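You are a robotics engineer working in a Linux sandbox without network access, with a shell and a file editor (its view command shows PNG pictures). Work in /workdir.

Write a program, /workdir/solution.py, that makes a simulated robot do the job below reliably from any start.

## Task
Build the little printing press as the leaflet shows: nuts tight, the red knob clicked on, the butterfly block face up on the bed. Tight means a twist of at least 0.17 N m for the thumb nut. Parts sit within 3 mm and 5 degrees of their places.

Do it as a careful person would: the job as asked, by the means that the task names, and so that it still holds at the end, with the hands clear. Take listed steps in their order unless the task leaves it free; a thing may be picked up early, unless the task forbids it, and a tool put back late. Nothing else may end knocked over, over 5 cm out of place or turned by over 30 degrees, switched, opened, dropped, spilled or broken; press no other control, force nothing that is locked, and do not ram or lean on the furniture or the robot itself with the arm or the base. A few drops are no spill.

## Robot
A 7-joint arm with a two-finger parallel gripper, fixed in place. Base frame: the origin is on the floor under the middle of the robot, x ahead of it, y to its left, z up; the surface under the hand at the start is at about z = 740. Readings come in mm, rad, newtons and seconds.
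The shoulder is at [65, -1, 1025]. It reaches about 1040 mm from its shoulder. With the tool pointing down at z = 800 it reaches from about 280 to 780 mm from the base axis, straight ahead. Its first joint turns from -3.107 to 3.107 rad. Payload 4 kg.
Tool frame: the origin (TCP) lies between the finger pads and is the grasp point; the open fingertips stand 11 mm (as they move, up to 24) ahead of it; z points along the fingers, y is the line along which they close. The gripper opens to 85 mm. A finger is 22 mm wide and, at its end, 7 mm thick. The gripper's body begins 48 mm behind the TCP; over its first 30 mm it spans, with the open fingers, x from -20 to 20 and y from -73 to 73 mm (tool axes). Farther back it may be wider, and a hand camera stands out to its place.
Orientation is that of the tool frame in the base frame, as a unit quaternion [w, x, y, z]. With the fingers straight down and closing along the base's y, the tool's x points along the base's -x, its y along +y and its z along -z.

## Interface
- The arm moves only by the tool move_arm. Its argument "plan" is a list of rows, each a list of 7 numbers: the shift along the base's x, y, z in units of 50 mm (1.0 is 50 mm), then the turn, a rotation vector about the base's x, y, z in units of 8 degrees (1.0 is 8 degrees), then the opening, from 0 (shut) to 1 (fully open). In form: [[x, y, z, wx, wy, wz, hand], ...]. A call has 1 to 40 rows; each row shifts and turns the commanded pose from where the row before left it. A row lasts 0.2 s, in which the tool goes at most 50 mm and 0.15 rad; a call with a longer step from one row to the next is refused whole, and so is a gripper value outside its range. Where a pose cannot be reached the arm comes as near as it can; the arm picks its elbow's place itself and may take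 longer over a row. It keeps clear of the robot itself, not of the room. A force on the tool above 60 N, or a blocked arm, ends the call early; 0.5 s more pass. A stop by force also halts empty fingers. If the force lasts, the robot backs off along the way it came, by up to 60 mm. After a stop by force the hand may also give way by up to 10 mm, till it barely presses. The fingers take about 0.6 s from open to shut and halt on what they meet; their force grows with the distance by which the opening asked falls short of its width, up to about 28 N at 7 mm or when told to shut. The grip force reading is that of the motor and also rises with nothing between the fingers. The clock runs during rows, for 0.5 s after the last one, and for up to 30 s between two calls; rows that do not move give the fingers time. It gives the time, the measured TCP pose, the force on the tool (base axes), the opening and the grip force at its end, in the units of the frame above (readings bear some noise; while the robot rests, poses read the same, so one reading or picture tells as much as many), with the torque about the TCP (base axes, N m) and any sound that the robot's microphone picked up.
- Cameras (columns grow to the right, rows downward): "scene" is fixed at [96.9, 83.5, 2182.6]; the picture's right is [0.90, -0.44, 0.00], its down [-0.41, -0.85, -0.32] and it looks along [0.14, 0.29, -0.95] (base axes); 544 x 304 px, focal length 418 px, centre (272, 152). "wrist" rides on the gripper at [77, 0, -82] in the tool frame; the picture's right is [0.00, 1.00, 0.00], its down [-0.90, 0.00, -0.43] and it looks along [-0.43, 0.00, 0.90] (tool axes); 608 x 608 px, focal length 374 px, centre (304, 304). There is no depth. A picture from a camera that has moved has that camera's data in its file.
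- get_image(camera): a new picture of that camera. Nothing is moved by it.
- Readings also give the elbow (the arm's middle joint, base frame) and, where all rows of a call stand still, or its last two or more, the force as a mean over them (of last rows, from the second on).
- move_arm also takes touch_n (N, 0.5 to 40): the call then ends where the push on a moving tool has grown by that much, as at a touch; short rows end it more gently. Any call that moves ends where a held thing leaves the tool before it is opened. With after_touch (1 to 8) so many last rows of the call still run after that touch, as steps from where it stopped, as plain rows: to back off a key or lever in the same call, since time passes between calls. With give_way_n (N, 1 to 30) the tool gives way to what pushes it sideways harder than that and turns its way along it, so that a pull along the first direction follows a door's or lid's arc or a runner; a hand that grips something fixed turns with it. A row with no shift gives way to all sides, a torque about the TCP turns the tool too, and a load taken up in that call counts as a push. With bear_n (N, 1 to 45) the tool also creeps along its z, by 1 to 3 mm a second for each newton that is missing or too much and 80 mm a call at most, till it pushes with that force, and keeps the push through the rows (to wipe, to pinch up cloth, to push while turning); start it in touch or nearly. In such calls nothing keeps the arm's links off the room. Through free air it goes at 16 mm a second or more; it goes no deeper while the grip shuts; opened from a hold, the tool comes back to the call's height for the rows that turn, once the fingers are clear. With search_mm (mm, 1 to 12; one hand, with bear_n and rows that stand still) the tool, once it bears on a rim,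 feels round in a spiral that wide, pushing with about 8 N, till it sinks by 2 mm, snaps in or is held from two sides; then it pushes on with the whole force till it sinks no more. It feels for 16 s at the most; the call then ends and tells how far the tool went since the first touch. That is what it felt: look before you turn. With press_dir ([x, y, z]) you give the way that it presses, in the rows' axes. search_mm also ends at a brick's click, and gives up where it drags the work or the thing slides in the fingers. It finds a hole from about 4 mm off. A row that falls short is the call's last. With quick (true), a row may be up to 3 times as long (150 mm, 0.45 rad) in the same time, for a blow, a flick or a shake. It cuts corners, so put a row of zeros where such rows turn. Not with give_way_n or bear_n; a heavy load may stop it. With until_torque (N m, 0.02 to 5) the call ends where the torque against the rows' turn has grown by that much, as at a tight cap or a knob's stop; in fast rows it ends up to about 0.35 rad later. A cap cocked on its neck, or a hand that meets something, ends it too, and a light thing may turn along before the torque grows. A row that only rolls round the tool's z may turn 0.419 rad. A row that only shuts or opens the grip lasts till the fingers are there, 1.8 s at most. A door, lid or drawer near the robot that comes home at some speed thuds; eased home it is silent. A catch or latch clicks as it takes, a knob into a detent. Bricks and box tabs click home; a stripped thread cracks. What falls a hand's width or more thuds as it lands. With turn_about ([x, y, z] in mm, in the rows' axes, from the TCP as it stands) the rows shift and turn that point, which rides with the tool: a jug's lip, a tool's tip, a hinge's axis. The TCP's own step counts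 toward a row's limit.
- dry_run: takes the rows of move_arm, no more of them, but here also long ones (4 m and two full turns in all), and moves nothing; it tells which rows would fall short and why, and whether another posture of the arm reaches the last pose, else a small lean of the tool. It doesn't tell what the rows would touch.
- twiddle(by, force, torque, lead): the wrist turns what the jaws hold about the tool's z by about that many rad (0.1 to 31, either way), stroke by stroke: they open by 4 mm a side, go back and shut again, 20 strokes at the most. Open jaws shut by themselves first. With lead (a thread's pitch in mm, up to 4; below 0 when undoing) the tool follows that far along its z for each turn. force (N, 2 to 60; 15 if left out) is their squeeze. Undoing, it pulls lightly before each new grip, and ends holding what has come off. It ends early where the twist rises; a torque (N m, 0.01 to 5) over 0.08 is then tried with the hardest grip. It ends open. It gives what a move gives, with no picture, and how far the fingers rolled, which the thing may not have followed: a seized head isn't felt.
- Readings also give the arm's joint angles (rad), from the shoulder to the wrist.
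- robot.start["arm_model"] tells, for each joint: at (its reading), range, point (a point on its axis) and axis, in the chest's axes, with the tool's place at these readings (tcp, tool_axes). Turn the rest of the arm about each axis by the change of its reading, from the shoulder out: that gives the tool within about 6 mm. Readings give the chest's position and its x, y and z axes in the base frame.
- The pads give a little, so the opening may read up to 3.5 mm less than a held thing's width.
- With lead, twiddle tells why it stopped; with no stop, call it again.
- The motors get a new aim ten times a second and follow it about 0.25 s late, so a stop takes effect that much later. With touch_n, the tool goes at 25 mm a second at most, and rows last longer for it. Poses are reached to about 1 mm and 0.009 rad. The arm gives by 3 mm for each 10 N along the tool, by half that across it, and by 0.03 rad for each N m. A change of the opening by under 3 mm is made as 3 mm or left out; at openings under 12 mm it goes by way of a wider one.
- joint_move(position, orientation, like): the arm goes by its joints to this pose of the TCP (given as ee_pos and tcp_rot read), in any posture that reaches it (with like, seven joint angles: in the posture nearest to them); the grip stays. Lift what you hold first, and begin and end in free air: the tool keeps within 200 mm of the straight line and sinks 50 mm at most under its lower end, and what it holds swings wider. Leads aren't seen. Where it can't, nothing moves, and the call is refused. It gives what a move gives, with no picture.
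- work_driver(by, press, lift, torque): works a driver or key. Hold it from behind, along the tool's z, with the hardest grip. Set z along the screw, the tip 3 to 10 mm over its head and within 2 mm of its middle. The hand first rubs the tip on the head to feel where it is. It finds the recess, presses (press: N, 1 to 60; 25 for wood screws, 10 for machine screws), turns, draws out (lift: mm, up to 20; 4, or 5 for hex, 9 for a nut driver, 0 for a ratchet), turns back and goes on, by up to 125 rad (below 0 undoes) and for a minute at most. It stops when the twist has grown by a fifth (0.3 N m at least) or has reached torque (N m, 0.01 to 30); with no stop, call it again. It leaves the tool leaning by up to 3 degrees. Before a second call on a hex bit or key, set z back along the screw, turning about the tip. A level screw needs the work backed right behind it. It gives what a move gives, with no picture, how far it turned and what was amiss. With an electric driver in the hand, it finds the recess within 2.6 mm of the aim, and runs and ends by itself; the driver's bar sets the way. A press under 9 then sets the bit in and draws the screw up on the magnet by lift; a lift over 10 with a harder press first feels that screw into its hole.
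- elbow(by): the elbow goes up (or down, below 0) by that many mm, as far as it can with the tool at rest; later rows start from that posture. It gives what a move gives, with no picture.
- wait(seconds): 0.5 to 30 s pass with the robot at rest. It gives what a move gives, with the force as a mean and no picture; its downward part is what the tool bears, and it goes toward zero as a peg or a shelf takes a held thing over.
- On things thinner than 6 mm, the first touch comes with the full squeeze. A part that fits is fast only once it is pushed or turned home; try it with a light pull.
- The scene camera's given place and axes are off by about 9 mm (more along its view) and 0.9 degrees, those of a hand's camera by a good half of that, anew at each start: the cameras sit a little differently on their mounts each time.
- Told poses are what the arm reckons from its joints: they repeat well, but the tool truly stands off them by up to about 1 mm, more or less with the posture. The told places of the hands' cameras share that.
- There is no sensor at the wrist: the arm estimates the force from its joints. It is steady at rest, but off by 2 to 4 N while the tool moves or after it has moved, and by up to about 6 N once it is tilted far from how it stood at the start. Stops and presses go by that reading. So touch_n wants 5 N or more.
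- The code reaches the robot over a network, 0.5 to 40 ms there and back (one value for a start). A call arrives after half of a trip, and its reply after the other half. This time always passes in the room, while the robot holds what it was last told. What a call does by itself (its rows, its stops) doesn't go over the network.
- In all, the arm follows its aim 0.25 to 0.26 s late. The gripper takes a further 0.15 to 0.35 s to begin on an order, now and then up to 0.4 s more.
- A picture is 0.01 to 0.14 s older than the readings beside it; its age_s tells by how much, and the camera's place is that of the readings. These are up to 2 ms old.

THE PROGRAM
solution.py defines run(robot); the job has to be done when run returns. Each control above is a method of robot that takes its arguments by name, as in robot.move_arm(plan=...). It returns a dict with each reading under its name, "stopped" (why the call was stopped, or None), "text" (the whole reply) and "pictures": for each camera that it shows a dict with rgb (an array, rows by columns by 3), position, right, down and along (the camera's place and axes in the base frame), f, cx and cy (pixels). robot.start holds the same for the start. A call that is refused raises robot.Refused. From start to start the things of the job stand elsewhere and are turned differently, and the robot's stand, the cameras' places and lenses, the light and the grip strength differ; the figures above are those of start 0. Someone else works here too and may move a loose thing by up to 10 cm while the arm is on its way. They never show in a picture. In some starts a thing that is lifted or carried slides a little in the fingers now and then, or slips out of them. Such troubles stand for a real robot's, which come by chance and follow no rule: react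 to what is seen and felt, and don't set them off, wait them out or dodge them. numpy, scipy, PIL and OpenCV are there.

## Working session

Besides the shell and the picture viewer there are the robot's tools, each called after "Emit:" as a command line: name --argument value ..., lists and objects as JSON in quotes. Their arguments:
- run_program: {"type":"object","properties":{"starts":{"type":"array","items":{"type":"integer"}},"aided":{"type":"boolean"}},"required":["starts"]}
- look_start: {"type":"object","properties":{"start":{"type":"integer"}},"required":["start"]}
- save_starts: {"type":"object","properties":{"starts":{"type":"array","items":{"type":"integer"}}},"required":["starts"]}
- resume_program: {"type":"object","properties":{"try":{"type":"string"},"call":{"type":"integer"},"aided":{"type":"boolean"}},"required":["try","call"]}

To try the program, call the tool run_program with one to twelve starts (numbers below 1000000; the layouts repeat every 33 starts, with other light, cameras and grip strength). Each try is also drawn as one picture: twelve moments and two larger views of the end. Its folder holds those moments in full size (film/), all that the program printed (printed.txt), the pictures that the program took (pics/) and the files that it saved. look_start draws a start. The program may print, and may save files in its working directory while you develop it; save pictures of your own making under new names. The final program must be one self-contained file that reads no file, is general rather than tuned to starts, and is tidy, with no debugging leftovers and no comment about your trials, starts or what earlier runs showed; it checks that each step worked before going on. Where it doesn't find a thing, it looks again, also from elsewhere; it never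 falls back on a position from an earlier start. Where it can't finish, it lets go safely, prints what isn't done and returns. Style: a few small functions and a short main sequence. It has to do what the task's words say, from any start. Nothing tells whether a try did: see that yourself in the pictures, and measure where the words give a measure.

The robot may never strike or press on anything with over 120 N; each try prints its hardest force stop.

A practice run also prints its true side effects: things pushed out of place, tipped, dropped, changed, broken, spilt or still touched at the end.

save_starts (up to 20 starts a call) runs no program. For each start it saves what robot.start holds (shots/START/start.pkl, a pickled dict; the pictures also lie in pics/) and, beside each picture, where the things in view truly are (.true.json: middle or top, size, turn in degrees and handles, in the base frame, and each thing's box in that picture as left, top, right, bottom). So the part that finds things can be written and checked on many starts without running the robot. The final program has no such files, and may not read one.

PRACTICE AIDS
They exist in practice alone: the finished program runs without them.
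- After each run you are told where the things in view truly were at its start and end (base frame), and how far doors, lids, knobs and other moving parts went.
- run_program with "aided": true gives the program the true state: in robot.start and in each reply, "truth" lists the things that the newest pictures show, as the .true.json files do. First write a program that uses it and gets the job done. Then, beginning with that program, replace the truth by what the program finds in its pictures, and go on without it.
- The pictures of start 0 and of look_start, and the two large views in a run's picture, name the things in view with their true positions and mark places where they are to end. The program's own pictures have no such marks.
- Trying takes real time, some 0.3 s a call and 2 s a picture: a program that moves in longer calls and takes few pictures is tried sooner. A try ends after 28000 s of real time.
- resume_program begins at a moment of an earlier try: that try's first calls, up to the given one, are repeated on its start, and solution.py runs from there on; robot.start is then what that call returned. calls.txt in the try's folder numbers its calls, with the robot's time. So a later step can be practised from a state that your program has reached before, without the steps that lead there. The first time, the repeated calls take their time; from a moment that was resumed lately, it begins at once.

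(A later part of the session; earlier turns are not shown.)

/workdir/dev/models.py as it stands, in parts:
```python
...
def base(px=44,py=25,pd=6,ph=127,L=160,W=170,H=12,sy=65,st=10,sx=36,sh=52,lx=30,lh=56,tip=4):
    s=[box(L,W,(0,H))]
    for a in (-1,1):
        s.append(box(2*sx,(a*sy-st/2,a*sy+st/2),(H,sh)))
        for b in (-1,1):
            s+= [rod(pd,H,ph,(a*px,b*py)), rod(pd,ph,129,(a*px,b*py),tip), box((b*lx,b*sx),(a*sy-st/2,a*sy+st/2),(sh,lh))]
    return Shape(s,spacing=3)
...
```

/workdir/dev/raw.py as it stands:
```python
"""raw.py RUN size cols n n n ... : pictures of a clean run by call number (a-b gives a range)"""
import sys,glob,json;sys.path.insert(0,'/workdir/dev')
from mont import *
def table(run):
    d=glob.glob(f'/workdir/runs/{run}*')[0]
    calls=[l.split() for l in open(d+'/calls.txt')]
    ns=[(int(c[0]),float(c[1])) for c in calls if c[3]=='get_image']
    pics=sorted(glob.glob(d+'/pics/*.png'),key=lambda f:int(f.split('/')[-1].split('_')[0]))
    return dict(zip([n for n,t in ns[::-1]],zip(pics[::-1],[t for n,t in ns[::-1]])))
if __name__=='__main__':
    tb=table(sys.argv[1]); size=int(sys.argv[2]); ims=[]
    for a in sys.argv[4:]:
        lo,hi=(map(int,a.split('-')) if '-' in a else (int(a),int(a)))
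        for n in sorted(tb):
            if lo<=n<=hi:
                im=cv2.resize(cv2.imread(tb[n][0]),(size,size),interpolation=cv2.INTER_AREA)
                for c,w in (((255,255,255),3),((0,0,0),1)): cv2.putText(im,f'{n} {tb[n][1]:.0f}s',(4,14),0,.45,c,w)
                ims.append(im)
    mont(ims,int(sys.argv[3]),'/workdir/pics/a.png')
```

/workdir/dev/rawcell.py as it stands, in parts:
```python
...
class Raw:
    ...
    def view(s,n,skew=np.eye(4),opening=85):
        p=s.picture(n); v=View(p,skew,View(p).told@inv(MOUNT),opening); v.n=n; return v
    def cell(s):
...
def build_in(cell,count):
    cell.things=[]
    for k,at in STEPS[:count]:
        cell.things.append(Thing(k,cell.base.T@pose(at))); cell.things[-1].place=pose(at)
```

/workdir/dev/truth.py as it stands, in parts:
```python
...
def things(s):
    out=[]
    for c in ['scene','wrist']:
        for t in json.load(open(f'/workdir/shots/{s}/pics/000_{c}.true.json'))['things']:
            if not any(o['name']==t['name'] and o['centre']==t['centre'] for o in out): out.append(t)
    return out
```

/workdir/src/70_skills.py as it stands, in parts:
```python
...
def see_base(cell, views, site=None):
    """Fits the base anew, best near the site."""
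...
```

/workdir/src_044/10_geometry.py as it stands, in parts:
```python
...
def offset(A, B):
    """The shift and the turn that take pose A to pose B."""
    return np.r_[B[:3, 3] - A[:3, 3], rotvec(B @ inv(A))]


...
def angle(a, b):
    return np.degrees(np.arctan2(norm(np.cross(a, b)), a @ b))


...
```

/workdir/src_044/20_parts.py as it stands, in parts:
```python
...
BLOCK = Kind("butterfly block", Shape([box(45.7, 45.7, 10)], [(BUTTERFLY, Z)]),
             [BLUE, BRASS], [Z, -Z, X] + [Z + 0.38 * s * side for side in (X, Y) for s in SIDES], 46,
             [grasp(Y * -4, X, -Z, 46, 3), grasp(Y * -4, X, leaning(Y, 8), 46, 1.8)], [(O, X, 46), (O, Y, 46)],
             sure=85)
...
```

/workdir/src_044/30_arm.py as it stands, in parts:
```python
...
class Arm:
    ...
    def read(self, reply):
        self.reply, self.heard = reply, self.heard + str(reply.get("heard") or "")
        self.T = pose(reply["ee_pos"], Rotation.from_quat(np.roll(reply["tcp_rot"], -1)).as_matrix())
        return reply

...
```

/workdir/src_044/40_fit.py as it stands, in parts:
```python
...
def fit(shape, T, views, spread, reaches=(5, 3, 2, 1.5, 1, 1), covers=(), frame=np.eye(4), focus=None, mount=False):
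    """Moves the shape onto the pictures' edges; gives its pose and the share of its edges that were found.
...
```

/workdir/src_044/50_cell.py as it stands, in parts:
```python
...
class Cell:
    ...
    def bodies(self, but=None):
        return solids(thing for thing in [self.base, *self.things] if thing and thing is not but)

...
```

```bash
cd /workdir && cat src/60_plan.py
```

```text
# ---------------------------------------------------------------- choosing grasps

FACES = np.r_[np.eye(3), -np.eye(3)]


def back(tool, distance):
    return tool @ pose(-Z * distance)


def opening_for(width):
    return min(width + 14, 85)


def within_reach(tool):
    return tool[2, 2] < -0.45 and reachable(tool) and reachable(back(tool, 45))


def strain(tool):
    """Grows as the wrist comes near the end of its roll, or near lying straight."""
    _, _, flex, roll = posture(tool)
    return abs(roll) / 60 + max(30 - flex, 0) / 5


def leeway(cell, thing, tool, width):
    """How much room the hand has, up to 6 mm, to come in open and to shut there; below zero where it can't."""
    if not within_reach(tool) or cell.room(tool, width, thing, 1) < 0.8:
        return -1
    others = cell.bodies(thing) + cell.leaflet + cell.ground[2:]
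    return min(clearance(hand(opening_for(width)), back(tool, d), others, 7.5) for d in (0, 20, 45)) - 1.5


def way_in(kind, base):
    """The direction from which a part goes into its place."""
    return base[:3, 0] if kind is KNOB else Z


def ways_to_build(kind, grip, goal):
    """The poses in which the part fills its place and that the arm reaches with this grasp."""
    hover = pose(way_in(kind, goal) * (kind.entry + 20))
    targets = [goal @ spin for spin in kind.spins]
    return [T for T in targets if within_reach(T @ grip) and reachable(hover @ T @ grip)]


def plan_build(cell, thing, T, goal):
    """The best grasp that takes the part from the pose T into its place, and the pose that it gets there."""
    kind, options = thing.kind, []
    for grip in kind.grasps if T[2, 2] > 0.995 else ():
        targets = ways_to_build(kind, grip, goal)
        room = leeway(cell, thing, T @ grip, kind.grip) if targets else -1
        if room > 0:
            options += [(strain(U @ grip) + strain(T @ grip) / 2 - 30 * U[2, 2] - room, grip, U) for U in targets]
    for _, grip, target in sorted(options, key=lambda option: option[0]):
        if cell.room(target @ grip, kind.grip + 6, thing, 1) > -0.5:
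            return grip, target
    return None


def free_spots(cell, thing):
    """The places on the board with most room round them, at an easy reach."""
    points = apply(cell.board, grid(np.arange(-400, 401, 5), np.arange(-175, 176, 5), 0))
    rise = relief(points, cell.ground + cell.bodies(thing))[..., 2] - BOARD_TOP
    gap, wide = (5 * cv2.distanceTransform(np.uint8(flat), cv2.DIST_L2, 5) for flat in (abs(rise) < 1, rise < 45))
    stretch = abs(norm((points - SHOULDER)[..., :2], axis=2) - 520)
    score = np.minimum(gap, wide - 30).clip(max=70) - stretch / 20 - np.maximum(stretch - 140, 0)
    score[gap < thing.kind.size / 3] = -999
    for _ in range(5):
        best = points.reshape(-1, 3)[score.argmax()]
        score[norm(points - best, axis=2) < 50] = -999
        yield best


def places(cell, thing, grip, width, rest):
    """Free places, not yet tried, at which the hand can leave the part lying as in the pose `rest`."""
    for at, yaw in product(free_spots(cell, thing), sorted(range(-180, 180, 30), key=abs)):
        T = pose(at, Z * (bearing(at) + yaw - heading((rest @ grip)[:3, 0]))) @ rest
        if (within_reach(T @ grip) and clearance(thing.kind.shape, T, cell.bodies(thing) + cell.ground[2:], 15) >= 15
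                and leeway(cell, thing, T @ grip, width) > 4 and all(norm(offset(T, U)) > 20 for U in thing.tried)):
            yield T


def pinches(kind, T):
    """The grasps within reach for a part that lies in the pose T, each with its width and its drawbacks."""
    up = T[2, :3]
    for (point, closing, width), side, lean in product(kind.pinches, SIDES, range(-60, 61, 5)):
        approach = apply(pose(turn=closing * lean), unit(closing * (up @ closing) - up))
        if abs(up @ closing) < 0.45 and within_reach(T @ grasp(point, closing * side, approach, width, 0)):
            cost = (lean / 20) ** 2 + 10 * abs(up @ closing) + norm(point) / 10 + 3 * (width != kind.grip)
            for depth, aside in product((12, 8, 5, 3, 1, -1), (0, -3, 3, -6, 6)):
                grip = grasp(point, closing * side, approach, width, depth) @ pose(X * aside)
                yield grip, width, cost + abs(aside) / 3 + 0.8 * max(6 - depth, 0)


def fits(kind, grip, width):
    """Whether only the pads touch the part in this grasp."""
    return clearance(jaws(width + 5), back(grip, -5), [(kind.shape, np.eye(4))], 2) > 1.5


def grounded(kind, T, level):
    return pose(Z * (level - apply(T, kind.shape.corners)[:, 2].min())) @ T


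def settled(kind, T):
    """The pose in which a part comes to lie that is let go on the board in the pose T."""
    up = max(FACES, key=lambda up: T[2, :3] @ up)
    up = up - Z * 0.08 * abs(up[0]) * (kind is FRAME)  # A frame that lies flat is propped up by its foot.
    return upright(kind, grounded(kind, nudge(T, np.r_[O, swing(T[:3, :3] @ up, Z)]), BOARD_TOP))


def ways_to_lay(kind, grip, width, least):
    """Poses more upright than `least` in which this grasp can leave the part on level ground, with their drawbacks."""
    for flat in (resting(kind, up, 0, O) for up in FACES if up[2] > least):
        closing, approach = (flat @ grip)[:3, 1:3].T
        tilt = np.clip(angle(approach, -Z) - 25, 0, kind.tips * (flat[2, 2] > 0.9))
        if abs(closing[2]) < 0.1 and angle(approach, -Z) - tilt < 63:
            rest = grounded(kind, pose(turn=unit(swing(approach, -Z)) * tilt) @ flat, 0)
            drop = max(1.2 - apply(rest @ grip, hand(width).corners)[:, 2].min(), 0)
            if drop < 3.5:
                yield pose(Z * drop) @ rest, drop + (angle(rest[:3, :3] @ grip[:3, 2], -Z) / 25) ** 2 - 100 * flat[2, 2]


def shifts(cell, thing, T, least):
    """Grasps that lift the part from the pose T, with poses to lay it down in that are more upright than `least`."""
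    kind, ground = thing.kind, relief(T[:3, 3] + lattice(15, 15, 15), cell.ground[:2])[:, 2].min()
    options = [(cost + more, grip, width, rest) for grip, width, cost in pinches(kind, T)
               if apply(T @ grip, jaws(width).corners)[:, 2].min() > ground + 1
               for rest, more in ways_to_lay(kind, grip, width, least)]
    tried = []
    for _, grip, width, rest in sorted(options, key=lambda option: option[0]):
        turns = np.r_[grip[:3, 1:3], rest[:3, 1:3]]
        if not any(np.allclose(turns, old) for old in tried):
            if fits(kind, grip, width) and leeway(cell, thing, T @ grip, width) > 0:
                tried.append(turns)
                yield grip, width, rest


def plan_shift(cell, thing, T, goal, least=-2):
    """A grasp, its width, and a free place to set the part down at, from where it can be righted or built in."""
    for grip, width, rest in islice(shifts(cell, thing, T, least), 12):
        for place in islice(places(cell, thing, grip, width, rest), 16):
            lying = settled(thing.kind, place)
            if plan_build(cell, thing, lying, goal) or plan_shift(cell, thing, lying, goal, lying[2, 2] + 0.5):
                return grip, width, place
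    return None


def plan_drag(cell, thing):
    """The shut hand's pose on top of a part, and the way to slide it that gives it most room within reach."""
    shape, T, others = thing.kind.shape, thing.T, cell.bodies(thing) + cell.leaflet + cell.ground[2:]

    def gain(way):
        at = apply(inv(cell.board), T[:3, 3] + way)
        gaps = np.array([clearance(shape, pose(way * k) @ T, others, 30) for k in (0.1, 0.3, 0.6, 1)])
        return (gaps.sum() + 3 * gaps.min() + min(apart(pose(way) @ T, cell.base.T), 200) / 5
                - 3 * norm((at - at.clip(BOARD.low + 30, BOARD.high - 30))[:2])
                - 3 * max(norm((T[:3, 3] + way - SHOULDER)[:2]) - 680, 0))
    ways = sorted((pose(turn=Z * a)[:3, 0] * 50 for a in range(0, 360, 15)), key=gain, reverse=True)
    tops = relief(apply(T, [point for point, _, _ in thing.kind.pinches]), [(shape, T)])
    leans, turns = (0, 15, -15, 30, 45), (0, 45, -45, 90, -90, 135, -135)
    for way, lean, top, turn in product(ways[:5], leans, tops[tops[:, 2] > 1], turns):
        tool = back(pose(top) @ down(bearing(top) + turn, lean), fingertip(0))
        path = (pose(Z * 30) @ tool, tool, pose(way) @ tool)
        if all(within_reach(U) and cell.room(U, 0, thing, 2) > 1.5 for U in path):
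            return tool, way
    raise Trouble(f"the {thing.kind.name} can't be taken")
```

```bash
cd /workdir && cat > dev/t_block.py <<'E'
import sys
exec(open('/workdir/dev/rawcell.py').read())
for name in sys.argv[1:]:
    r=Raw(name); cell=r.cell(); build_in(cell,15)
    calls=[l.split() for l in open(glob.glob(f'/workdir/runs/{name}*')[0]+'/calls.txt')]
    # the last picture before the final run of looks is the one with the block in the hand
    k=max(i for i in range(1,len(r.ns)) if r.ns[i]-r.ns[i-1]>=5)
    held=r.view(r.ns[k-1],cell.skew,46); first=r.view(r.ns[k],cell.skew); views=[r.view(n,cell.skew) for n in r.ns[k+1:k+4]]
    block=cell.things[-1]; out=[]
    for vs in (views,[first]):
        see_base(cell,vs,None if len(vs)>1 else block.T[:3,3])
        T,q=fit(BLOCK.shape,cell.base.T@block.place,vs,(4,4,.3,.3,.3,3),covers=cell.bodies(block))
        out.append(f"{offset(block.place,inv(cell.base.T)@T)[[0,1,2,5]]} {q:.2f}")
    t=inv(cell.base.T)@held.tool
    print(name,'cam y',round(t[1,0]),'lean',round(angle(t[:3,2],-Z)),*out,flush=True)
E
export OMP_NUM_THREADS=1; (timeout 280 python dev/t_block.py $(for s in 362 363 364 365 366 367 368 369 370 371; do echo 044_start$s; done) > /tmp/b1.txt 2>&1 &) ; timeout 280 python dev/t_block.py $(for s in 372 373 374 375 376 377 378 379 380 381; do echo 045_start$s; done) > /tmp/b2.txt 2>&1; sleep 5; cat /tmp/b1.txt /tmp/b2.txt
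```

```text
   note base 0.84 [ 0.   0.1 -0.1]
   note base 0.75 [-0.4  0.1  0. ]
044_start362 cam y 1 lean 0 [ 0.21  0.35 -0.   -0.26] 0.76 [ 0.27  0.44 -0.11 -0.01] 0.80
   note base 0.81 [ 0.  -0.1 -0.1]
   note base 0.73 [-0.1  0.1  0. ]
044_start363 cam y 1 lean 0 [ 0.19 -0.48  0.05 -0.09] 0.74 [-0.14 -0.41 -0.1   0.03] 0.72
   note base 0.86 [-0.2  0.   0. ]
   note base 0.67 [-0.1 -0.3 -0.1]
044_start364 cam y -1 lean 8 [-0.43 -0.39  0.17 -0.55] 0.79 [-0.24 -0.46 -0.06 -0.42] 0.80
   note base 0.84 [ 0.3  0.  -0. ]
   note base 0.61 [-0.5 -0.6  0.1]
044_start365 cam y -1 lean 0 [-0.3  -1.71 -0.08  0.38] 0.79 [-0.62 -2.34 -0.07  0.04] 0.80
   note base 0.85 [ 0.3  0.2 -0.1]
   note base 0.73 [-0.2 -0.3  0. ]
044_start366 cam y 1 lean 0 [ 0.27  0.43  0.23 -0.18] 0.78 [ 0.1   0.49  0.07 -0.25] 0.79
   note base 0.89 [-0.   0.1 -0.1]
   note base 0.79 [-0.  -0.2  0. ]
044_start367 cam y 1 lean 0 [ 0.59  0.2   0.11 -0.18] 0.81 [ 0.7   0.34 -0.1  -0.14] 0.83
   note base 0.85 [-0.3 -0.1 -0. ]
   note base 0.75 [ 0.2 -0.2 -0.1]
044_start368 cam y -1 lean 8 [-0.06 -0.51  0.01  0.2 ] 0.80 [ 0.31 -0.67 -0.04  0.26] 0.83
   note base 0.8 [ 0.1 -0.1  0. ]
   note base 0.76 [-0.1  0.1 -0.1]
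044_start369 cam y 1 lean 0 [-0.19  0.59  0.08  0.51] 0.71 [-0.02  0.72  0.01  0.36] 0.76
   note base 0.87 [ 0.2 -0.1 -0. ]
   note base 0.71 [ 0.1 -0.5 -0.1]
044_start370 cam y -1 lean 0 [-0.49 -0.61  0.16 -0.14] 0.82 [-0.14 -0.8  -0.08 -0.06] 0.81
   note base 0.85 [ 0.  -0.1  0. ]
   note base 0.73 [ 0.1 -0.2  0. ]
045_start372 cam y 1 lean 0 [-0.08  0.67  0.08 -0.29] 0.73 [-0.24  0.77 -0.11 -0.3 ] 0.73
   note base 0.83 [-0.3 -0.1 -0. ]
   note base 0.76 [ 0.1  0.1 -0. ]
045_start373 cam y -1 lean 8 [-0.61 -1.14  0.   -0.15] 0.76 [-0.55 -1.22 -0.1  -0.22] 0.78
   note base 0.86 [ 0.2 -0.1 -0. ]
   note base 0.72 [-0.2  0.  -0. ]
045_start374 cam y 1 lean 0 [-0.21  0.41  0.06 -0.15] 0.75 [ 0.09  0.56 -0.07 -0.31] 0.75
   note base 0.85 [ 0.2 -0.1 -0. ]
   note base 0.63 [-0.9 -0.4  0.1]
045_start375 cam y -1 lean 8 [-0.3  -1.36  0.48 -0.13] 0.81 [-0.68 -2.15 -0.1  -0.15] 0.81
   note base 0.88 [ 0.1  0.  -0. ]
   note base 0.82 [-0.2 -0.4 -0.1]
045_start376 cam y 1 lean 0 [0.04 0.48 0.08 0.02] 0.83 [ 0.24  0.68 -0.11  0.12] 0.83
   note base 0.85 [ 0.2  0.1 -0. ]
   note base 0.7 [-0.  -0.2 -0. ]
045_start377 cam y 1 lean 0 [-0.5   0.11  0.1  -0.01] 0.79 [-0.56  0.21 -0.07 -0.16] 0.81
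   note base 0.78 [-0.2 -0.  -0. ]
   note base 0.67 [-0.2 -0.2  0. ]
045_start378 cam y 1 lean 0 [ 0.17  0.4  -0.3  -0.29] 0.72 [ 0.09  0.36 -0.05 -0.33] 0.75
   note base 0.88 [ 0.  -0.1 -0. ]
   note base 0.8 [-0.   0.3 -0. ]
045_start379 cam y 1 lean 0 [ 0.65  0.09  0.01 -0.07] 0.79 [ 0.99  0.11 -0.14  0.1 ] 0.80
   note base 0.83 [-0.1  0.1 -0. ]
   note base 0.78 [ 0.1 -0.   0. ]
045_start380 cam y 1 lean 0 [ 0.37  0.2  -0.1   0.39] 0.80 [ 0.    0.18 -0.12  0.3 ] 0.80
```

```bash
cd /workdir; cat src/45_detect.py; cmp solution.py solution_044.py
```

```text
# ---------------------------------------------------------------- finding things in pictures

LOOSE, LEVEL = (5, 5, 3, 5, 5, 8), (5, 5, 0.01, 0.01, 0.01, 5)


class Thing:
    """A part, its pose T and how well it was seen.

    place: its pose in the base's frame, once it is built in; tried: the poses in which it has been set down.
    """

    def __init__(self, kind, T, quality=1.0, merit=0.0):
        self.kind, self.T, self.quality, self.merit, self.place, self.tried = kind, T, quality, merit, None, []
        self.clear = merit > max(kind.size * 0.8, kind.sure if quality > 0.6 else 90)


def grid(xs, ys, z):
    return np.stack([*np.meshgrid(xs, ys), np.full((len(ys), len(xs)), z)], -1)


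def lattice(x, y, step, levels=(0,)):
    return np.array(list(product(np.arange(-x, x + 0.1, step), np.arange(-y, y + 0.1, step), levels)))


def mosaic(views, maps, points):
    """The mean of the views' maps at these points, over the views that show them."""
    seen = [view.shows(points) for view in views]
    total = sum(sample(image, view.pixels(points)) * s for view, image, s in zip(views, maps, seen))
    return np.float32(total / np.maximum(sum(seen), 1)), np.float32(sum(seen) > 0)


def woodiness(view):
    """How much each pixel looks like pale wood, counted from the grey of the table."""
    warmth = np.log((view.image[..., 0] + 10) / (view.image[..., 2] + 10))
    table = grid(np.arange(200, 800, 10), np.arange(-300, 800, 10), BOARD_TOP)
    grey = np.percentile(np.r_[0, sample(warmth, view.pixels(table))[view.shows(table)]], 20)
    return np.float32(np.interp(warmth - grey, (0.08, 0.25, 0.7, 0.9), (0, 1, 1, 0)))


def guess_board(views):
    """The board: a wooden oblong on a grey ground, with its long side towards the robot."""
    inside = np.pad(np.ones((31, 76), np.float32), 4)
    around = np.pad(np.zeros((35, 80), np.float32), 2, constant_values=1)
    table = grid(np.arange(-750, 750, 10), np.arange(130, 950, 10), BOARD_TOP)
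    maps, found = [woodiness(view) for view in views], []
    for yaw in np.arange(-180, 30, 1.5):
        points, score = apply(pose(turn=Z * yaw), table), 0
        for view, image in zip(views, maps):
            wood, seen, rim, rim_seen = (cv2.matchTemplate(m, k / k.sum(), cv2.TM_CCORR)
                                         for k in (inside, around) for m in mosaic([view], [image], points))
            score += (wood * rim_seen - rim * seen) / (seen + rim_seen + 0.05)
        _, best, _, (i, j) = cv2.minMaxLoc(score)
        found.append((best, pose(points[j + 19, i + 41:i + 43].mean(0), Z * yaw)))
    return max(found, key=lambda f: f[0])[1]


def find_board(guess, views):
    poses = [guess @ pose(turn=Z * a) for a in np.arange(-5, 5.1, 0.5)]
    return seek(BOARD, poses, lattice(54, 54, 3), views, LEVEL, most=200)[0]


def find_leaflet(board, views):
    """The leaflet leans on its stand behind the board."""
    poses = [board @ pose((0, 240, -9), Z * a) @ pose(turn=X * 61) for a in np.arange(-24, 24.1, 1)]
    return seek(LEAFLET, poses, lattice(141, 33, 3) @ board[:3, :3].T, views, (5, 5, 0.01, 0.3, 0.3, 2), most=300)[0]


def board_colour(board, views):
    points = apply(board, grid(np.arange(-370, 370, 10), np.arange(-150, 150, 10), 0))
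    return np.median(np.concatenate([sample(v.image, v.pixels(points))[v.shows(points)] for v in views]), axis=0)


def painted(view, colour, wood):
    """Which pixels have the colour."""
    r, g, b = np.log((view.image + 8) / (wood + 8)).transpose(2, 0, 1)
    channels = (r - g, g - b, (r + g + b) / 3)
    return np.float32(np.all([(low < c) & (c < high) for c, (low, high) in zip(channels, colour)], 0))


def spots(kind, colour, views, wood, area, known=()):
    """The middles of the most marked patches of the colour in the area, a grid of points 2 mm apart."""
    points = area + Z * min(kind.shape.high[2], 25)
    image, _ = mosaic(views, [painted(view, colour, wood) * view.beside(known) for view in views], points)
    if colour is WHITE:
        image *= area[..., 2] > BOARD_TOP - 1  # The table round the board is white too.
    near, far = (cv2.GaussianBlur(image, (0, 0), kind.size / k, borderType=cv2.BORDER_REPLICATE) for k in (14, 5))
    blobs = near - far
    peaks = (blobs == cv2.dilate(blobs, np.ones((9, 9)))) & (blobs > 0.015)
    for peak, spot in sorted(zip(blobs[peaks], points[peaks]), key=lambda pair: -pair[0])[:14]:
        patch = points[blobs > 0.3 * peak]
        for _ in range(3):
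            spot = patch[norm((patch - spot)[:, :2], axis=1) < 0.55 * kind.size].mean(0)
        yield spot


def supports(spot, reach, ground, bodies):
    """The heights at which a thing near the spot may lie or lean."""
    points = spot + lattice(reach, reach, reach / 2)
    tops = np.unique(np.r_[relief(points, ground + bodies), relief(points, ground)][:, 2].round())
    tops = np.union1d(tops[:3], tops[-2:])
    return np.r_[tops, (tops[1:] + tops[:-1]) / 2]


def resting(kind, up, yaw, at):
    """The part's pose when it rests at this point with its direction `up` pointing up."""
    T = pose(turn=Z * yaw) @ pose(turn=swing(up, Z))
    return pose(at - Z * apply(T, kind.shape.corners)[:, 2].min()) @ T


def upright(kind, T):
    """The same part, described so that first its own z, then its x, points as far up as its symmetry allows."""
    T = max((T @ turn for turn in kind.turns), key=lambda U: U[2, :3] @ (0.5, 0.4, 1))
    if kind.axis is X:
        return T @ pose(turn=X * heading(T[2, [2, 1]] * (1, -1)))
    return T @ pose(turn=Z * heading(T[2])) if kind.axis is Z else T


def sighting(kind, T, quality, views):
    """A fitted part, with a merit that grows with the length of the edges that bear it out."""
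    merit = quality ** 2 * scan(kind.shape, [T], O[None], views, 999)[0, 0] * len(views) ** 0.5
    return Thing(kind, upright(kind, T), quality, merit)


def locate(kind, spot, views, ground, bodies):
    """For each way up that such a part may lie near the spot, its likeliest pose."""
    def drawback(view):
        eye = view.T[:3, 3]
        return any(shape.hides(apply(inv(T), [spot]), apply(inv(T), eye))[0] for shape, T in bodies), norm(eye - spot)
    views = sorted((view for view in views if view.shows(spot + box(16, 16, 0)[None]).all()), key=drawback)[:4]
    reach = min(6 + kind.size / 5, 28)
    shifts = lattice(reach, reach, 2.3, supports(spot, min(kind.size / 3, 20), ground, bodies))
    for up in kind.rests if views else ():
        count = 1 if kind.axis is not None and abs(kind.axis @ up) > 0.99 else int(10 + 0.7 * kind.size)
        poses = [resting(kind, up, 360 * i / count, spot * (1, 1, 0)) for i in range(count)]
        thing = sighting(kind, *seek(kind.shape, poses, shifts, views, LOOSE, bodies), views)
        yield thing
        if thing.clear and kind.size > 100:
            break


def solids(things):
    return [(thing.kind.shape, thing.T) for thing in things]


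def choose(sightings, wanted, bodies):
    """The best sightings of the wanted parts, of which no two overlap."""
    chosen = []
    for thing in sorted(sightings, key=lambda thing: -thing.merit):
        if (thing.quality > 0.4 and sum(t.kind is thing.kind for t in chosen) < wanted.count(thing.kind)
                and all(apart(t.T, thing.T) > 11 for t in chosen)
                and clearance(thing.kind.shape, thing.T, bodies + solids(chosen), 0) > -2.5):
            chosen.append(thing)
    return chosen


def weighed(thing, blanks):
    """The sighting, with less merit for each time that a part was sought there in vain."""
    return Thing(thing.kind, thing.T, thing.quality, thing.merit * 0.6 ** sum(apart(thing.T, T) < 25 for T in blanks))


def find_parts(wanted, views, wood, area, ground, leaflet, known, blanks):
    """Tries the kinds of each colour at the patches of that colour, till all are clearly seen.

    Blue is the butterfly, so it speaks only for a block that lies face up.
    """
    found, sightings = [], []
    for colour in (TEAL, NAVY, WHITE, RED, BLUE, STEEL, BRASS):
        missing = [k for i, k in enumerate(wanted)
                   if colour in k.colours and wanted[:i].count(k) >= sum(t.kind is k for t in found)]
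        if not missing:
            continue
        alike = leaflet + solids(t for t in known + found if colour in t.kind.colours)
        bodies, chosen = solids(known + found), []
        for spot in spots(min(missing, key=lambda k: k.size), colour, views, wood, area, alike):
            sure = solids(found + [thing for thing in chosen if thing.clear])
            if all(shape.distance(apply(inv(T), [spot])) > 3 for shape, T in sure):
                seen = [t for kind in dict.fromkeys(missing) for t in locate(kind, spot, views, ground, bodies)]
                sightings += [weighed(t, blanks) for t in seen if colour is not BLUE or t.T[2, 2] > 0.5]
                chosen = choose(sightings, missing, bodies)
            if sum(thing.clear for thing in chosen) == len(missing):
                break
        found += [t for t in choose(sightings, missing, bodies) if t.clear or colour == t.kind.colours[-1]]
    return found
```

Emit:
run_program --starts '[382,383,384,385,386,388,390,391,392,393]'

```text
start 382: the program ran to its end; ended at 1988 s after 673 calls; force stops 0; side effects: none; picture: runs/046_start382/film.png
truly, at the start (base frame, mm): press base middle [496.0, 411.0, 813.0], turned -45.0 degrees; side frame middle [477.0, 560.0, 795.0], turned -28.0 degrees; bearing block middle [272.0, 758.0, 751.0], turned 18.0 degrees; bridge bar middle [165.0, 471.0, 754.0], turned 42.0 degrees; side frame middle [655.0, 383.0, 795.0], turned -70.0 degrees; bearing block middle [677.0, 321.0, 760.0], turned -85.0 degrees; bridge bar middle [785.0, 259.0, 754.0], turned 131.0 degrees; drive roller middle [561.0, 184.0, 774.0], turned -135.0 degrees; top roller middle [231.0, 514.0, 774.0], turned -136.0 degrees; press bed middle [337.0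, 443.0, 753.0], turned -43.0 degrees; butterfly printing block middle [731.0, 274.0, 754.0], turned -41.0 degrees; thumb nut middle [160.0, 585.0, 755.0], turned 41.0 degrees; thumb nut middle [361.0, 310.0, 755.0], turned 98.0 degrees; thumb nut middle [635.0, 281.0, 755.0], turned -66.0 degrees; thumb nut middle [692.0, 63.0, 755.0], turned 157.0 degrees; drive knob middle [658.0, 88.0, 781.0], turned -135.0 degrees
truly, at the end (base frame, mm): press base middle [496.0, 411.0, 813.0], turned -45.0 degrees; side frame middle [464.0, 442.0, 811.0], turned 135.0 degrees; bearing block middle [527.0, 379.0, 846.0], turned -45.0 degrees; bridge bar middle [464.0, 442.0, 863.0], turned -45.0 degrees; side frame middle [528.0, 379.0, 811.0], turned -45.0 degrees; bearing block middle [463.0, 442.0, 846.0], turned -45.0 degrees; bridge bar middle [527.0, 380.0, 863.0], turned -46.0 degrees; top roller middle [496.0, 410.0, 828.0], turned 45.0 degrees; press bed middle [497.0, 412.0, 809.0], turned -45.0 degrees; butterfly printing block middle [457.0, 372.0, 818.0], turned -45.0 degrees; thumb nut middle [482.0, 460.0, 874.0], turned 22.0 degrees; thumb nut middle [447.0, 425.0, 874.0], turned 83.0 degrees; thumb nut middle [545.0, 397.0, 874.0], turned -48.0 degrees; thumb nut middle [509.0, 362.0, 874.0], turned -162.0 degrees; press board middle [474.0, 390.0, 753.0], turned -45.0 degrees; press leaflet middle [746.0, 568.0, 873.0], turned -55.0 degrees

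start 383: the program ran to its end; ended at 1981 s after 725 calls; force stops 0; side effects: none; picture: runs/046_start383/film.png
truly, at the start (base frame, mm): press base middle [314.0, 461.0, 813.0], turned -44.0 degrees; side frame middle [245.0, 598.0, 795.0], turned -13.0 degrees; bearing block middle [0.0, 533.0, 760.0], turned 139.0 degrees; bridge bar middle [224.0, 715.0, 754.0], turned -154.0 degrees; side frame middle [468.0, 410.0, 795.0], turned -16.0 degrees; bearing block middle [276.0, 187.0, 750.0], turned -122.0 degrees; bridge bar middle [360.0, 169.0, 754.0], turned 0.0 degrees; drive roller middle [381.0, 235.0, 774.0], turned -135.0 degrees; top roller middle [48.0, 561.0, 774.0], turned -135.0 degrees; press bed middle [154.0, 491.0, 753.0], turned -42.0 degrees; butterfly printing block middle [446.0, 280.0, 754.0], turned 18.0 degrees; thumb nut middle [-16.0, 617.0, 755.0], turned -17.0 degrees; thumb nut middle [80.0, 738.0, 755.0], turned 5.0 degrees; thumb nut middle [506.0, 330.0, 755.0], turned 110.0 degrees; thumb nut middle [501.0, 244.0, 755.0], turned 70.0 degrees; drive knob middle [479.0, 140.0, 781.0], turned -135.0 degrees
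truly, at the end (base frame, mm): press base middle [314.0, 461.0, 813.0], turned -44.0 degrees; side frame middle [282.0, 493.0, 811.0], turned 136.0 degrees; bearing block middle [282.0, 493.0, 846.0], turned 136.0 degrees; bridge bar middle [281.0, 492.0, 863.0], turned 136.0 degrees; side frame middle [346.0, 430.0, 811.0], turned 136.0 degrees; bearing block middle [346.0, 430.0, 846.0], turned -44.0 degrees; bridge bar middle [345.0, 430.0, 863.0], turned -44.0 degrees; drive roller middle [319.0, 457.0, 790.0], turned -135.0 degrees; top roller middle [315.0, 461.0, 828.0], turned -134.0 degrees; press bed middle [314.0, 461.0, 809.0], turned -44.0 degrees; butterfly printing block middle [276.0, 422.0, 818.0], turned -45.0 degrees; thumb nut middle [328.0, 412.0, 874.0], turned -71.0 degrees; thumb nut middle [299.0, 510.0, 874.0], turned 170.0 degrees; thumb nut middle [264.0, 474.0, 874.0], turned 124.0 degrees; thumb nut middle [363.0, 448.0, 874.0], turned 79.0 degrees; drive knob middle [360.0, 415.0, 790.0], turned -135.0 degrees

start 384: the program ran to its end; ended at 1754 s after 562 calls; force stops 0; side effects: none; picture: runs/046_start384/film.png
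truly, at the start (base frame, mm): press base middle [483.0, 363.0, 813.0], turned -131.0 degrees; side frame middle [518.0, 494.0, 795.0], turned 41.0 degrees; bearing block middle [175.0, 364.0, 751.0], turned -135.0 degrees; bridge bar middle [260.0, 623.0, 754.0], turned -160.0 degrees; side frame middle [618.0, 163.0, 795.0], turned -66.0 degrees; bearing block middle [433.0, 147.0, 760.0], turned 157.0 degrees; bridge bar middle [740.0, 209.0, 754.0], turned -42.0 degrees; drive roller middle [525.0, 149.0, 774.0], turned -136.0 degrees; top roller middle [196.0, 478.0, 774.0], turned -136.0 degrees; press bed middle [309.0, 441.0, 753.0], turned -48.0 degrees; butterfly printing block middle [581.0, 253.0, 754.0], turned -59.0 degrees; thumb nut middle [194.0, 607.0, 755.0], turned 57.0 degrees; thumb nut middle [205.0, 691.0, 746.0], turned 15.0 degrees; thumb nut middle [771.0, 166.0, 755.0], turned 98.0 degrees; thumb nut middle [524.0, 231.0, 755.0], turned 46.0 degrees; drive knob middle [622.0, 53.0, 781.0], turned -135.0 degrees
truly, at the end (base frame, mm): press base middle [483.0, 363.0, 813.0], turned -131.0 degrees; side frame middle [513.0, 396.0, 811.0], turned 49.0 degrees; bearing block middle [455.0, 329.0, 846.0], turned 49.0 degrees; bridge bar middle [453.0, 329.0, 863.0], turned 49.0 degrees; side frame middle [454.0, 329.0, 811.0], turned 49.0 degrees; bearing block middle [513.0, 396.0, 846.0], turned 49.0 degrees; bridge bar middle [513.0, 396.0, 863.0], turned -131.0 degrees; drive roller middle [479.0, 358.0, 790.0], turned 139.0 degrees; top roller middle [483.0, 362.0, 828.0], turned 139.0 degrees; press bed middle [483.0, 362.0, 809.0], turned -131.0 degrees; butterfly printing block middle [441.0, 399.0, 818.0], turned -130.0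 degrees; thumb nut middle [531.0, 380.0, 874.0], turned -16.0 degrees; thumb nut middle [435.0, 345.0, 874.0], turned -88.0 degrees; thumb nut middle [473.0, 313.0, 874.0], turned -107.0 degrees; thumb nut middle [493.0, 413.0, 874.0], turned 125.0 degrees; drive knob middle [441.0, 313.0, 790.0], turned 139.0 degrees

start 385: the program ran to its end; ended at 1819 s after 627 calls; force stops 0; side effects: none; picture: runs/046_start385/film.png
truly, at the start (base frame, mm): press base middle [496.0, 411.0, 813.0], turned -45.0 degrees; side frame middle [399.0, 624.0, 795.0], turned -162.0 degrees; bearing block middle [169.0, 467.0, 760.0], turned -100.0 degrees; bridge bar middle [280.0, 563.0, 754.0], turned -164.0 degrees; side frame middle [627.0, 334.0, 795.0], turned -157.0 degrees; bearing block middle [795.0, 180.0, 760.0], turned 119.0 degrees; bridge bar middle [567.0, 35.0, 747.0], turned -140.0 degrees; drive roller middle [561.0, 184.0, 774.0], turned -135.0 degrees; top roller middle [231.0, 514.0, 774.0], turned -135.0 degrees; press bed middle [301.0, 426.0, 753.0], turned 133.0 degrees; butterfly printing block middle [732.0, 204.0, 754.0], turned 136.0 degrees; thumb nut middle [206.0, 608.0, 755.0], turned -162.0 degrees; thumb nut middle [305.0, 752.0, 755.0], turned -36.0 degrees; thumb nut middle [615.0, 195.0, 755.0], turned 34.0 degrees; thumb nut middle [684.0, 148.0, 755.0], turned 75.0 degrees; drive knob middle [658.0, 88.0, 781.0], turned -135.0 degrees
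truly, at the end (base frame, mm): press base middle [496.0, 411.0, 813.0], turned -45.0 degrees; side frame middle [464.0, 443.0, 811.0], turned -45.0 degrees; bearing block middle [464.0, 443.0, 846.0], turned -45.0 degrees; bridge bar middle [464.0, 442.0, 863.0], turned 135.0 degrees; side frame middle [528.0, 380.0, 811.0], turned 135.0 degrees; bearing block middle [527.0, 380.0, 846.0], turned 135.0 degrees; bridge bar middle [528.0, 380.0, 863.0], turned -45.0 degrees; drive roller middle [500.0, 407.0, 790.0], turned -135.0 degrees; top roller middle [495.0, 412.0, 828.0], turned 45.0 degrees; press bed middle [496.0, 412.0, 809.0], turned 135.0 degrees; butterfly printing block middle [457.0, 373.0, 818.0], turned -45.0 degrees; thumb nut middle [482.0, 460.0, 874.0], turned 150.0 degrees; thumb nut middle [509.0, 362.0, 874.0], turned 63.0 degrees; thumb nut middle [446.0, 425.0, 874.0], turned 46.0 degrees; thumb nut middle [545.0, 397.0, 874.0], turned 87.0 degrees; press board middle [474.0, 390.0, 753.0], turned -45.0 degrees

start 386: the program ran to its end; ended at 1772 s after 597 calls; force stops 0; side effects: none; picture: runs/046_start386/film.png
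truly, at the start (base frame, mm): press base middle [300.0, 476.0, 813.0], turned -46.0 degrees; side frame middle [260.0, 666.0, 795.0], turned 68.0 degrees; bearing block middle [59.0, 827.0, 751.0], turned 109.0 degrees; bridge bar middle [180.0, 767.0, 754.0], turned -32.0 degrees; side frame middle [617.0, 309.0, 795.0], turned 43.0 degrees; bearing block middle [557.0, 258.0, 760.0], turned -68.0 degrees; bridge bar middle [398.0, 98.0, 754.0], turned 7.0 degrees; drive roller middle [362.0, 248.0, 774.0], turned -135.0 degrees; top roller middle [36.0, 582.0, 774.0], turned -136.0 degrees; press bed middle [141.0, 509.0, 753.0], turned -44.0 degrees; butterfly printing block middle [544.0, 355.0, 754.0], turned 165.0 degrees; thumb nut middle [8.0, 773.0, 746.0], turned 147.0 degrees; thumb nut middle [121.0, 668.0, 755.0], turned -139.0 degrees; thumb nut middle [504.0, 405.0, 755.0], turned -83.0 degrees; thumb nut middle [441.0, 421.0, 755.0], turned 0.0 degrees; drive knob middle [458.0, 151.0, 781.0], turned -136.0 degrees
truly, at the end (base frame, mm): press base middle [299.0, 476.0, 813.0], turned -46.0 degrees; side frame middle [269.0, 508.0, 811.0], turned 134.0 degrees; bearing block middle [332.0, 444.0, 846.0], turned -46.0 degrees; bridge bar middle [268.0, 507.0, 863.0], turned 134.0 degrees; side frame middle [331.0, 444.0, 811.0], turned 134.0 degrees; bearing block middle [269.0, 508.0, 846.0], turned -46.0 degrees; bridge bar middle [330.0, 444.0, 863.0], turned -46.0 degrees; drive roller middle [305.0, 471.0, 790.0], turned -136.0 degrees; top roller middle [300.0, 477.0, 828.0], turned -136.0 degrees; press bed middle [300.0, 476.0, 809.0], turned -45.0 degrees; butterfly printing block middle [260.0, 438.0, 818.0], turned -46.0 degrees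; thumb nut middle [313.0, 426.0, 874.0], turned 92.0 degrees; thumb nut middle [286.0, 525.0, 874.0], turned 174.0 degrees; thumb nut middle [348.0, 461.0, 874.0], turned -38.0 degrees; thumb nut middle [250.0, 490.0, 874.0], turned 13.0 degrees; drive knob middle [345.0, 429.0, 790.0], turned -136.0 degrees

start 388: the program ran to its end; ended at 1693 s after 513 calls; force stops 0; side effects: none; picture: runs/046_start388/film.png
truly, at the start (base frame, mm): press base middle [417.0, 57.0, 813.0], turned -177.0 degrees; side frame middle [511.0, 323.0, 795.0], turned -87.0 degrees; bearing block middle [302.0, 177.0, 760.0], turned 166.0 degrees; bridge bar middle [302.0, 387.0, 754.0], turned 147.0 degrees; side frame middle [583.0, -279.0, 795.0], turned 93.0 degrees; bearing block middle [575.0, -38.0, 760.0], turned 55.0 degrees; bridge bar middle [540.0, -236.0, 754.0], turned 76.0 degrees; drive roller middle [377.0, -116.0, 774.0], turned 179.0 degrees; top roller middle [377.0, 350.0, 774.0], turned 179.0 degrees; press bed middle [431.0, 230.0, 753.0], turned 93.0 degrees; butterfly printing block middle [587.0, -109.0, 754.0], turned -42.0 degrees; thumb nut middle [386.0, 467.0, 755.0], turned 144.0 degrees; thumb nut middle [570.0, 459.0, 755.0], turned 67.0 degrees; thumb nut middle [328.0, -204.0, 755.0], turned -79.0 degrees; thumb nut middle [438.0, -245.0, 755.0], turned 173.0 degrees; drive knob middle [377.0, -253.0, 781.0], turned 180.0 degrees
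truly, at the end (base frame, mm): press base middle [417.0, 57.0, 813.0], turned -177.0 degrees; side frame middle [461.0, 59.0, 811.0], turned -179.0 degrees; bearing block middle [373.0, 55.0, 846.0], turned -176.0 degrees; bridge bar middle [373.0, 55.0, 863.0], turned -177.0 degrees; side frame middle [372.0, 56.0, 811.0], turned -176.0 degrees; bearing block middle [461.0, 59.0, 846.0], turned -179.0 degrees; bridge bar middle [461.0, 60.0, 863.0], turned -178.0 degrees; drive roller middle [409.0, 57.0, 790.0], turned 92.0 degrees; top roller middle [418.0, 57.0, 828.0], turned 92.0 degrees; press bed middle [416.0, 58.0, 809.0], turned -177.0 degrees; butterfly printing block middle [415.0, 112.0, 818.0], turned -177.0 degrees; thumb nut middle [371.0, 80.0, 874.0], turned 96.0 degrees; thumb nut middle [463.0, 34.0, 874.0], turned 22.0 degrees; thumb nut middle [460.0, 84.0, 874.0], turned -31.0 degrees; thumb nut middle [374.0, 30.0, 874.0], turned -174.0 degrees; drive knob middle [351.0, 55.0, 790.0], turned -87.0 degrees

start 390: the program ran to its end; ended at 1657 s after 554 calls; force stops 0; side effects: none; picture: runs/046_start390/film.png
truly, at the start (base frame, mm): press base middle [542.0, 239.0, 813.0], turned -46.0 degrees; side frame middle [474.0, 393.0, 795.0], turned -6.0 degrees; bearing block middle [345.0, 430.0, 760.0], turned -102.0 degrees; bridge bar middle [335.0, 611.0, 747.0], turned 143.0 degrees; side frame middle [849.0, 48.0, 795.0], turned -71.0 degrees; bearing block middle [692.0, 145.0, 760.0], turned 113.0 degrees; bridge bar middle [628.0, -138.0, 752.0], turned -117.0 degrees; drive roller middle [604.0, 11.0, 774.0], turned -136.0 degrees; top roller middle [279.0, 345.0, 774.0], turned -136.0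 degrees; press bed middle [383.0, 273.0, 753.0], turned -44.0 degrees; butterfly printing block middle [778.0, -53.0, 754.0], turned -32.0 degrees; thumb nut middle [215.0, 435.0, 755.0], turned -149.0 degrees; thumb nut middle [441.0, 504.0, 755.0], turned -90.0 degrees; thumb nut middle [628.0, 143.0, 755.0], turned -97.0 degrees; thumb nut middle [671.0, 42.0, 755.0], turned 73.0 degrees; drive knob middle [700.0, -86.0, 781.0], turned -136.0 degrees
truly, at the end (base frame, mm): press base middle [542.0, 239.0, 813.0], turned -46.0 degrees; side frame middle [511.0, 271.0, 811.0], turned -45.0 degrees; bearing block middle [573.0, 207.0, 846.0], turned -46.0 degrees; bridge bar middle [511.0, 271.0, 863.0], turned -46.0 degrees; side frame middle [573.0, 207.0, 811.0], turned -46.0 degrees; bearing block middle [511.0, 271.0, 846.0], turned 135.0 degrees; bridge bar middle [574.0, 207.0, 863.0], turned -46.0 degrees; drive roller middle [548.0, 234.0, 790.0], turned -136.0 degrees; top roller middle [542.0, 239.0, 828.0], turned 44.0 degrees; press bed middle [543.0, 240.0, 809.0], turned -46.0 degrees; butterfly printing block middle [503.0, 200.0, 818.0], turned -46.0 degrees; thumb nut middle [555.0, 190.0, 874.0], turned 131.0 degrees; thumb nut middle [529.0, 288.0, 874.0], turned -141.0 degrees; thumb nut middle [493.0, 253.0, 874.0], turned -84.0 degrees; thumb nut middle [591.0, 224.0, 874.0], turned 85.0 degrees; press board middle [521.0, 218.0, 753.0], turned -46.0 degrees

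start 391: the program ran to its end; ended at 1915 s after 664 calls; force stops 0; side effects: none; picture: runs/046_start391/film.png
truly, at the start (base frame, mm): press base middle [284.0, 482.0, 813.0], turned -45.0 degrees; side frame middle [254.0, 661.0, 795.0], turned 10.0 degrees; bearing block middle [190.0, 738.0, 760.0], turned 108.0 degrees; bridge bar middle [152.0, 822.0, 750.0], turned -158.0 degrees; side frame middle [551.0, 213.0, 795.0], turned -27.0 degrees; bearing block middle [437.0, 434.0, 760.0], turned -129.0 degrees; bridge bar middle [619.0, 300.0, 754.0], turned 109.0 degrees; drive roller middle [348.0, 255.0, 774.0], turned -135.0 degrees; top roller middle [19.0, 584.0, 774.0], turned -136.0 degrees; press bed middle [124.0, 513.0, 753.0], turned -43.0 degrees; butterfly printing block middle [389.0, 390.0, 754.0], turned -180.0 degrees; thumb nut middle [18.0, 655.0, 755.0], turned 34.0 degrees; thumb nut middle [106.0, 687.0, 755.0], turned 57.0 degrees; thumb nut middle [514.0, 245.0, 755.0], turned 120.0 degrees; thumb nut middle [519.0, 400.0, 755.0], turned -74.0 degrees; drive knob middle [446.0, 159.0, 781.0], turned -135.0 degrees
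truly, at the end (base frame, mm): press base middle [284.0, 481.0, 813.0], turned -45.0 degrees; side frame middle [252.0, 513.0, 811.0], turned 135.0 degrees; bearing block middle [315.0, 451.0, 846.0], turned -45.0 degrees; bridge bar middle [252.0, 514.0, 863.0], turned 135.0 degrees; side frame middle [315.0, 451.0, 811.0], turned 135.0 degrees; bearing block middle [252.0, 513.0, 846.0], turned -45.0 degrees; bridge bar middle [315.0, 450.0, 863.0], turned 135.0 degrees; drive roller middle [288.0, 478.0, 790.0], turned -135.0 degrees; top roller middle [284.0, 482.0, 828.0], turned -135.0 degrees; press bed middle [283.0, 482.0, 809.0], turned -45.0 degrees; butterfly printing block middle [244.0, 443.0, 818.0], turned -45.0 degrees; thumb nut middle [270.0, 531.0, 874.0], turned 18.0 degrees; thumb nut middle [234.0, 495.0, 874.0], turned 40.0 degrees; thumb nut middle [297.0, 432.0, 874.0], turned 130.0 degrees; thumb nut middle [333.0, 468.0, 874.0], turned -60.0 degrees; drive knob middle [330.0, 436.0, 790.0], turned -135.0 degrees

start 392: the program ran to its end; ended at 1787 s after 602 calls; force stops 0; side effects: none; picture: runs/046_start392/film.png
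truly, at the start (base frame, mm): press base middle [326.0, 416.0, 813.0], turned -125.0 degrees; side frame middle [175.0, 638.0, 795.0], turned -118.0 degrees; bearing block middle [425.0, 571.0, 750.0], turned 67.0 degrees; bridge bar middle [66.0, 757.0, 751.0], turned 150.0 degrees; side frame middle [642.0, 249.0, 795.0], turned 98.0 degrees; bearing block middle [443.0, 233.0, 760.0], turned -50.0 degrees; bridge bar middle [464.0, 331.0, 754.0], turned -143.0 degrees; drive roller middle [384.0, 220.0, 774.0], turned -136.0 degrees; top roller middle [54.0, 549.0, 774.0], turned -136.0 degrees; press bed middle [160.0, 478.0, 753.0], turned -43.0 degrees; butterfly printing block middle [425.0, 76.0, 754.0], turned 25.0 degrees; thumb nut middle [48.0, 651.0, 755.0], turned -115.0 degrees; thumb nut middle [-25.0, 492.0, 751.0], turned 130.0 degrees; thumb nut middle [556.0, 266.0, 755.0], turned -76.0 degrees; thumb nut middle [594.0, 209.0, 755.0], turned 40.0 degrees; drive knob middle [481.0, 123.0, 781.0], turned -135.0 degrees
truly, at the end (base frame, mm): press base middle [326.0, 416.0, 813.0], turned -125.0 degrees; side frame middle [351.0, 453.0, 811.0], turned -125.0 degrees; bearing block middle [351.0, 453.0, 846.0], turned 55.0 degrees; bridge bar middle [300.0, 380.0, 863.0], turned 54.0 degrees; side frame middle [300.0, 380.0, 811.0], turned 56.0 degrees; bearing block middle [300.0, 381.0, 846.0], turned 56.0 degrees; bridge bar middle [351.0, 453.0, 863.0], turned -125.0 degrees; top roller middle [325.0, 416.0, 828.0], turned 145.0 degrees; press bed middle [326.0, 417.0, 809.0], turned 55.0 degrees; butterfly printing block middle [281.0, 448.0, 818.0], turned -125.0 degrees; thumb nut middle [372.0, 438.0, 874.0], turned 171.0 degrees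; thumb nut middle [280.0, 395.0, 874.0], turned 128.0 degrees; thumb nut middle [331.0, 467.0, 874.0], turned -57.0 degrees; thumb nut middle [321.0, 366.0, 874.0], turned 44.0 degrees; drive knob middle [287.0, 363.0, 790.0], turned 144.0 degrees; press board middle [298.0, 425.0, 753.0], turned -45.0 degrees

start 393: the program ran to its end; ended at 1666 s after 553 calls; force stops 0; side effects: none; picture: runs/046_start393/film.png
truly, at the start (base frame, mm): press base middle [426.0, 56.0, 813.0], turned -96.0 degrees; side frame middle [533.0, 252.0, 795.0], turned -171.0 degrees; bearing block middle [544.0, 367.0, 760.0], turned -105.0 degrees; bridge bar middle [614.0, 400.0, 754.0], turned -101.0 degrees; side frame middle [459.0, -160.0, 795.0], turned 99.0 degrees; bearing block middle [505.0, -266.0, 760.0], turned 159.0 degrees; bridge bar middle [523.0, -210.0, 754.0], turned 107.0 degrees; drive roller middle [372.0, -117.0, 774.0], turned 179.0 degrees; top roller middle [369.0, 349.0, 774.0], turned 179.0 degrees; press bed middle [395.0, 224.0, 753.0], turned -88.0 degrees; butterfly printing block middle [460.0, -94.0, 754.0], turned -135.0 degrees; thumb nut middle [375.0, 445.0, 755.0], turned -149.0 degrees; thumb nut middle [527.0, 487.0, 752.0], turned 120.0 degrees; thumb nut middle [428.0, -227.0, 755.0], turned -112.0 degrees; thumb nut middle [278.0, -283.0, 751.0], turned 83.0 degrees; drive knob middle [374.0, -254.0, 781.0], turned -180.0 degrees
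truly, at the end (base frame, mm): press base middle [426.0, 56.0, 813.0], turned -96.0 degrees; side frame middle [431.0, 101.0, 811.0], turned -96.0 degrees; bearing block middle [432.0, 101.0, 846.0], turned -96.0 degrees; bridge bar middle [420.0, 11.0, 863.0], turned -97.0 degrees; side frame middle [421.0, 12.0, 811.0], turned -97.0 degrees; bearing block middle [421.0, 12.0, 846.0], turned -97.0 degrees; bridge bar middle [431.0, 100.0, 863.0], turned 83.0 degrees; drive roller middle [425.0, 50.0, 790.0], turned 174.0 degrees; top roller middle [426.0, 56.0, 828.0], turned 173.0 degrees; press bed middle [426.0, 56.0, 809.0], turned -96.0 degrees; butterfly printing block middle [371.0, 62.0, 818.0], turned -96.0 degrees; thumb nut middle [455.0, 97.0, 874.0], turned 155.0 degrees; thumb nut middle [396.0, 15.0, 874.0], turned -176.0 degrees; thumb nut middle [406.0, 103.0, 874.0], turned -107.0 degrees; thumb nut middle [445.0, 9.0, 874.0], turned -30.0 degrees; drive knob middle [419.0, -8.0, 790.0], turned 174.0 degrees
```

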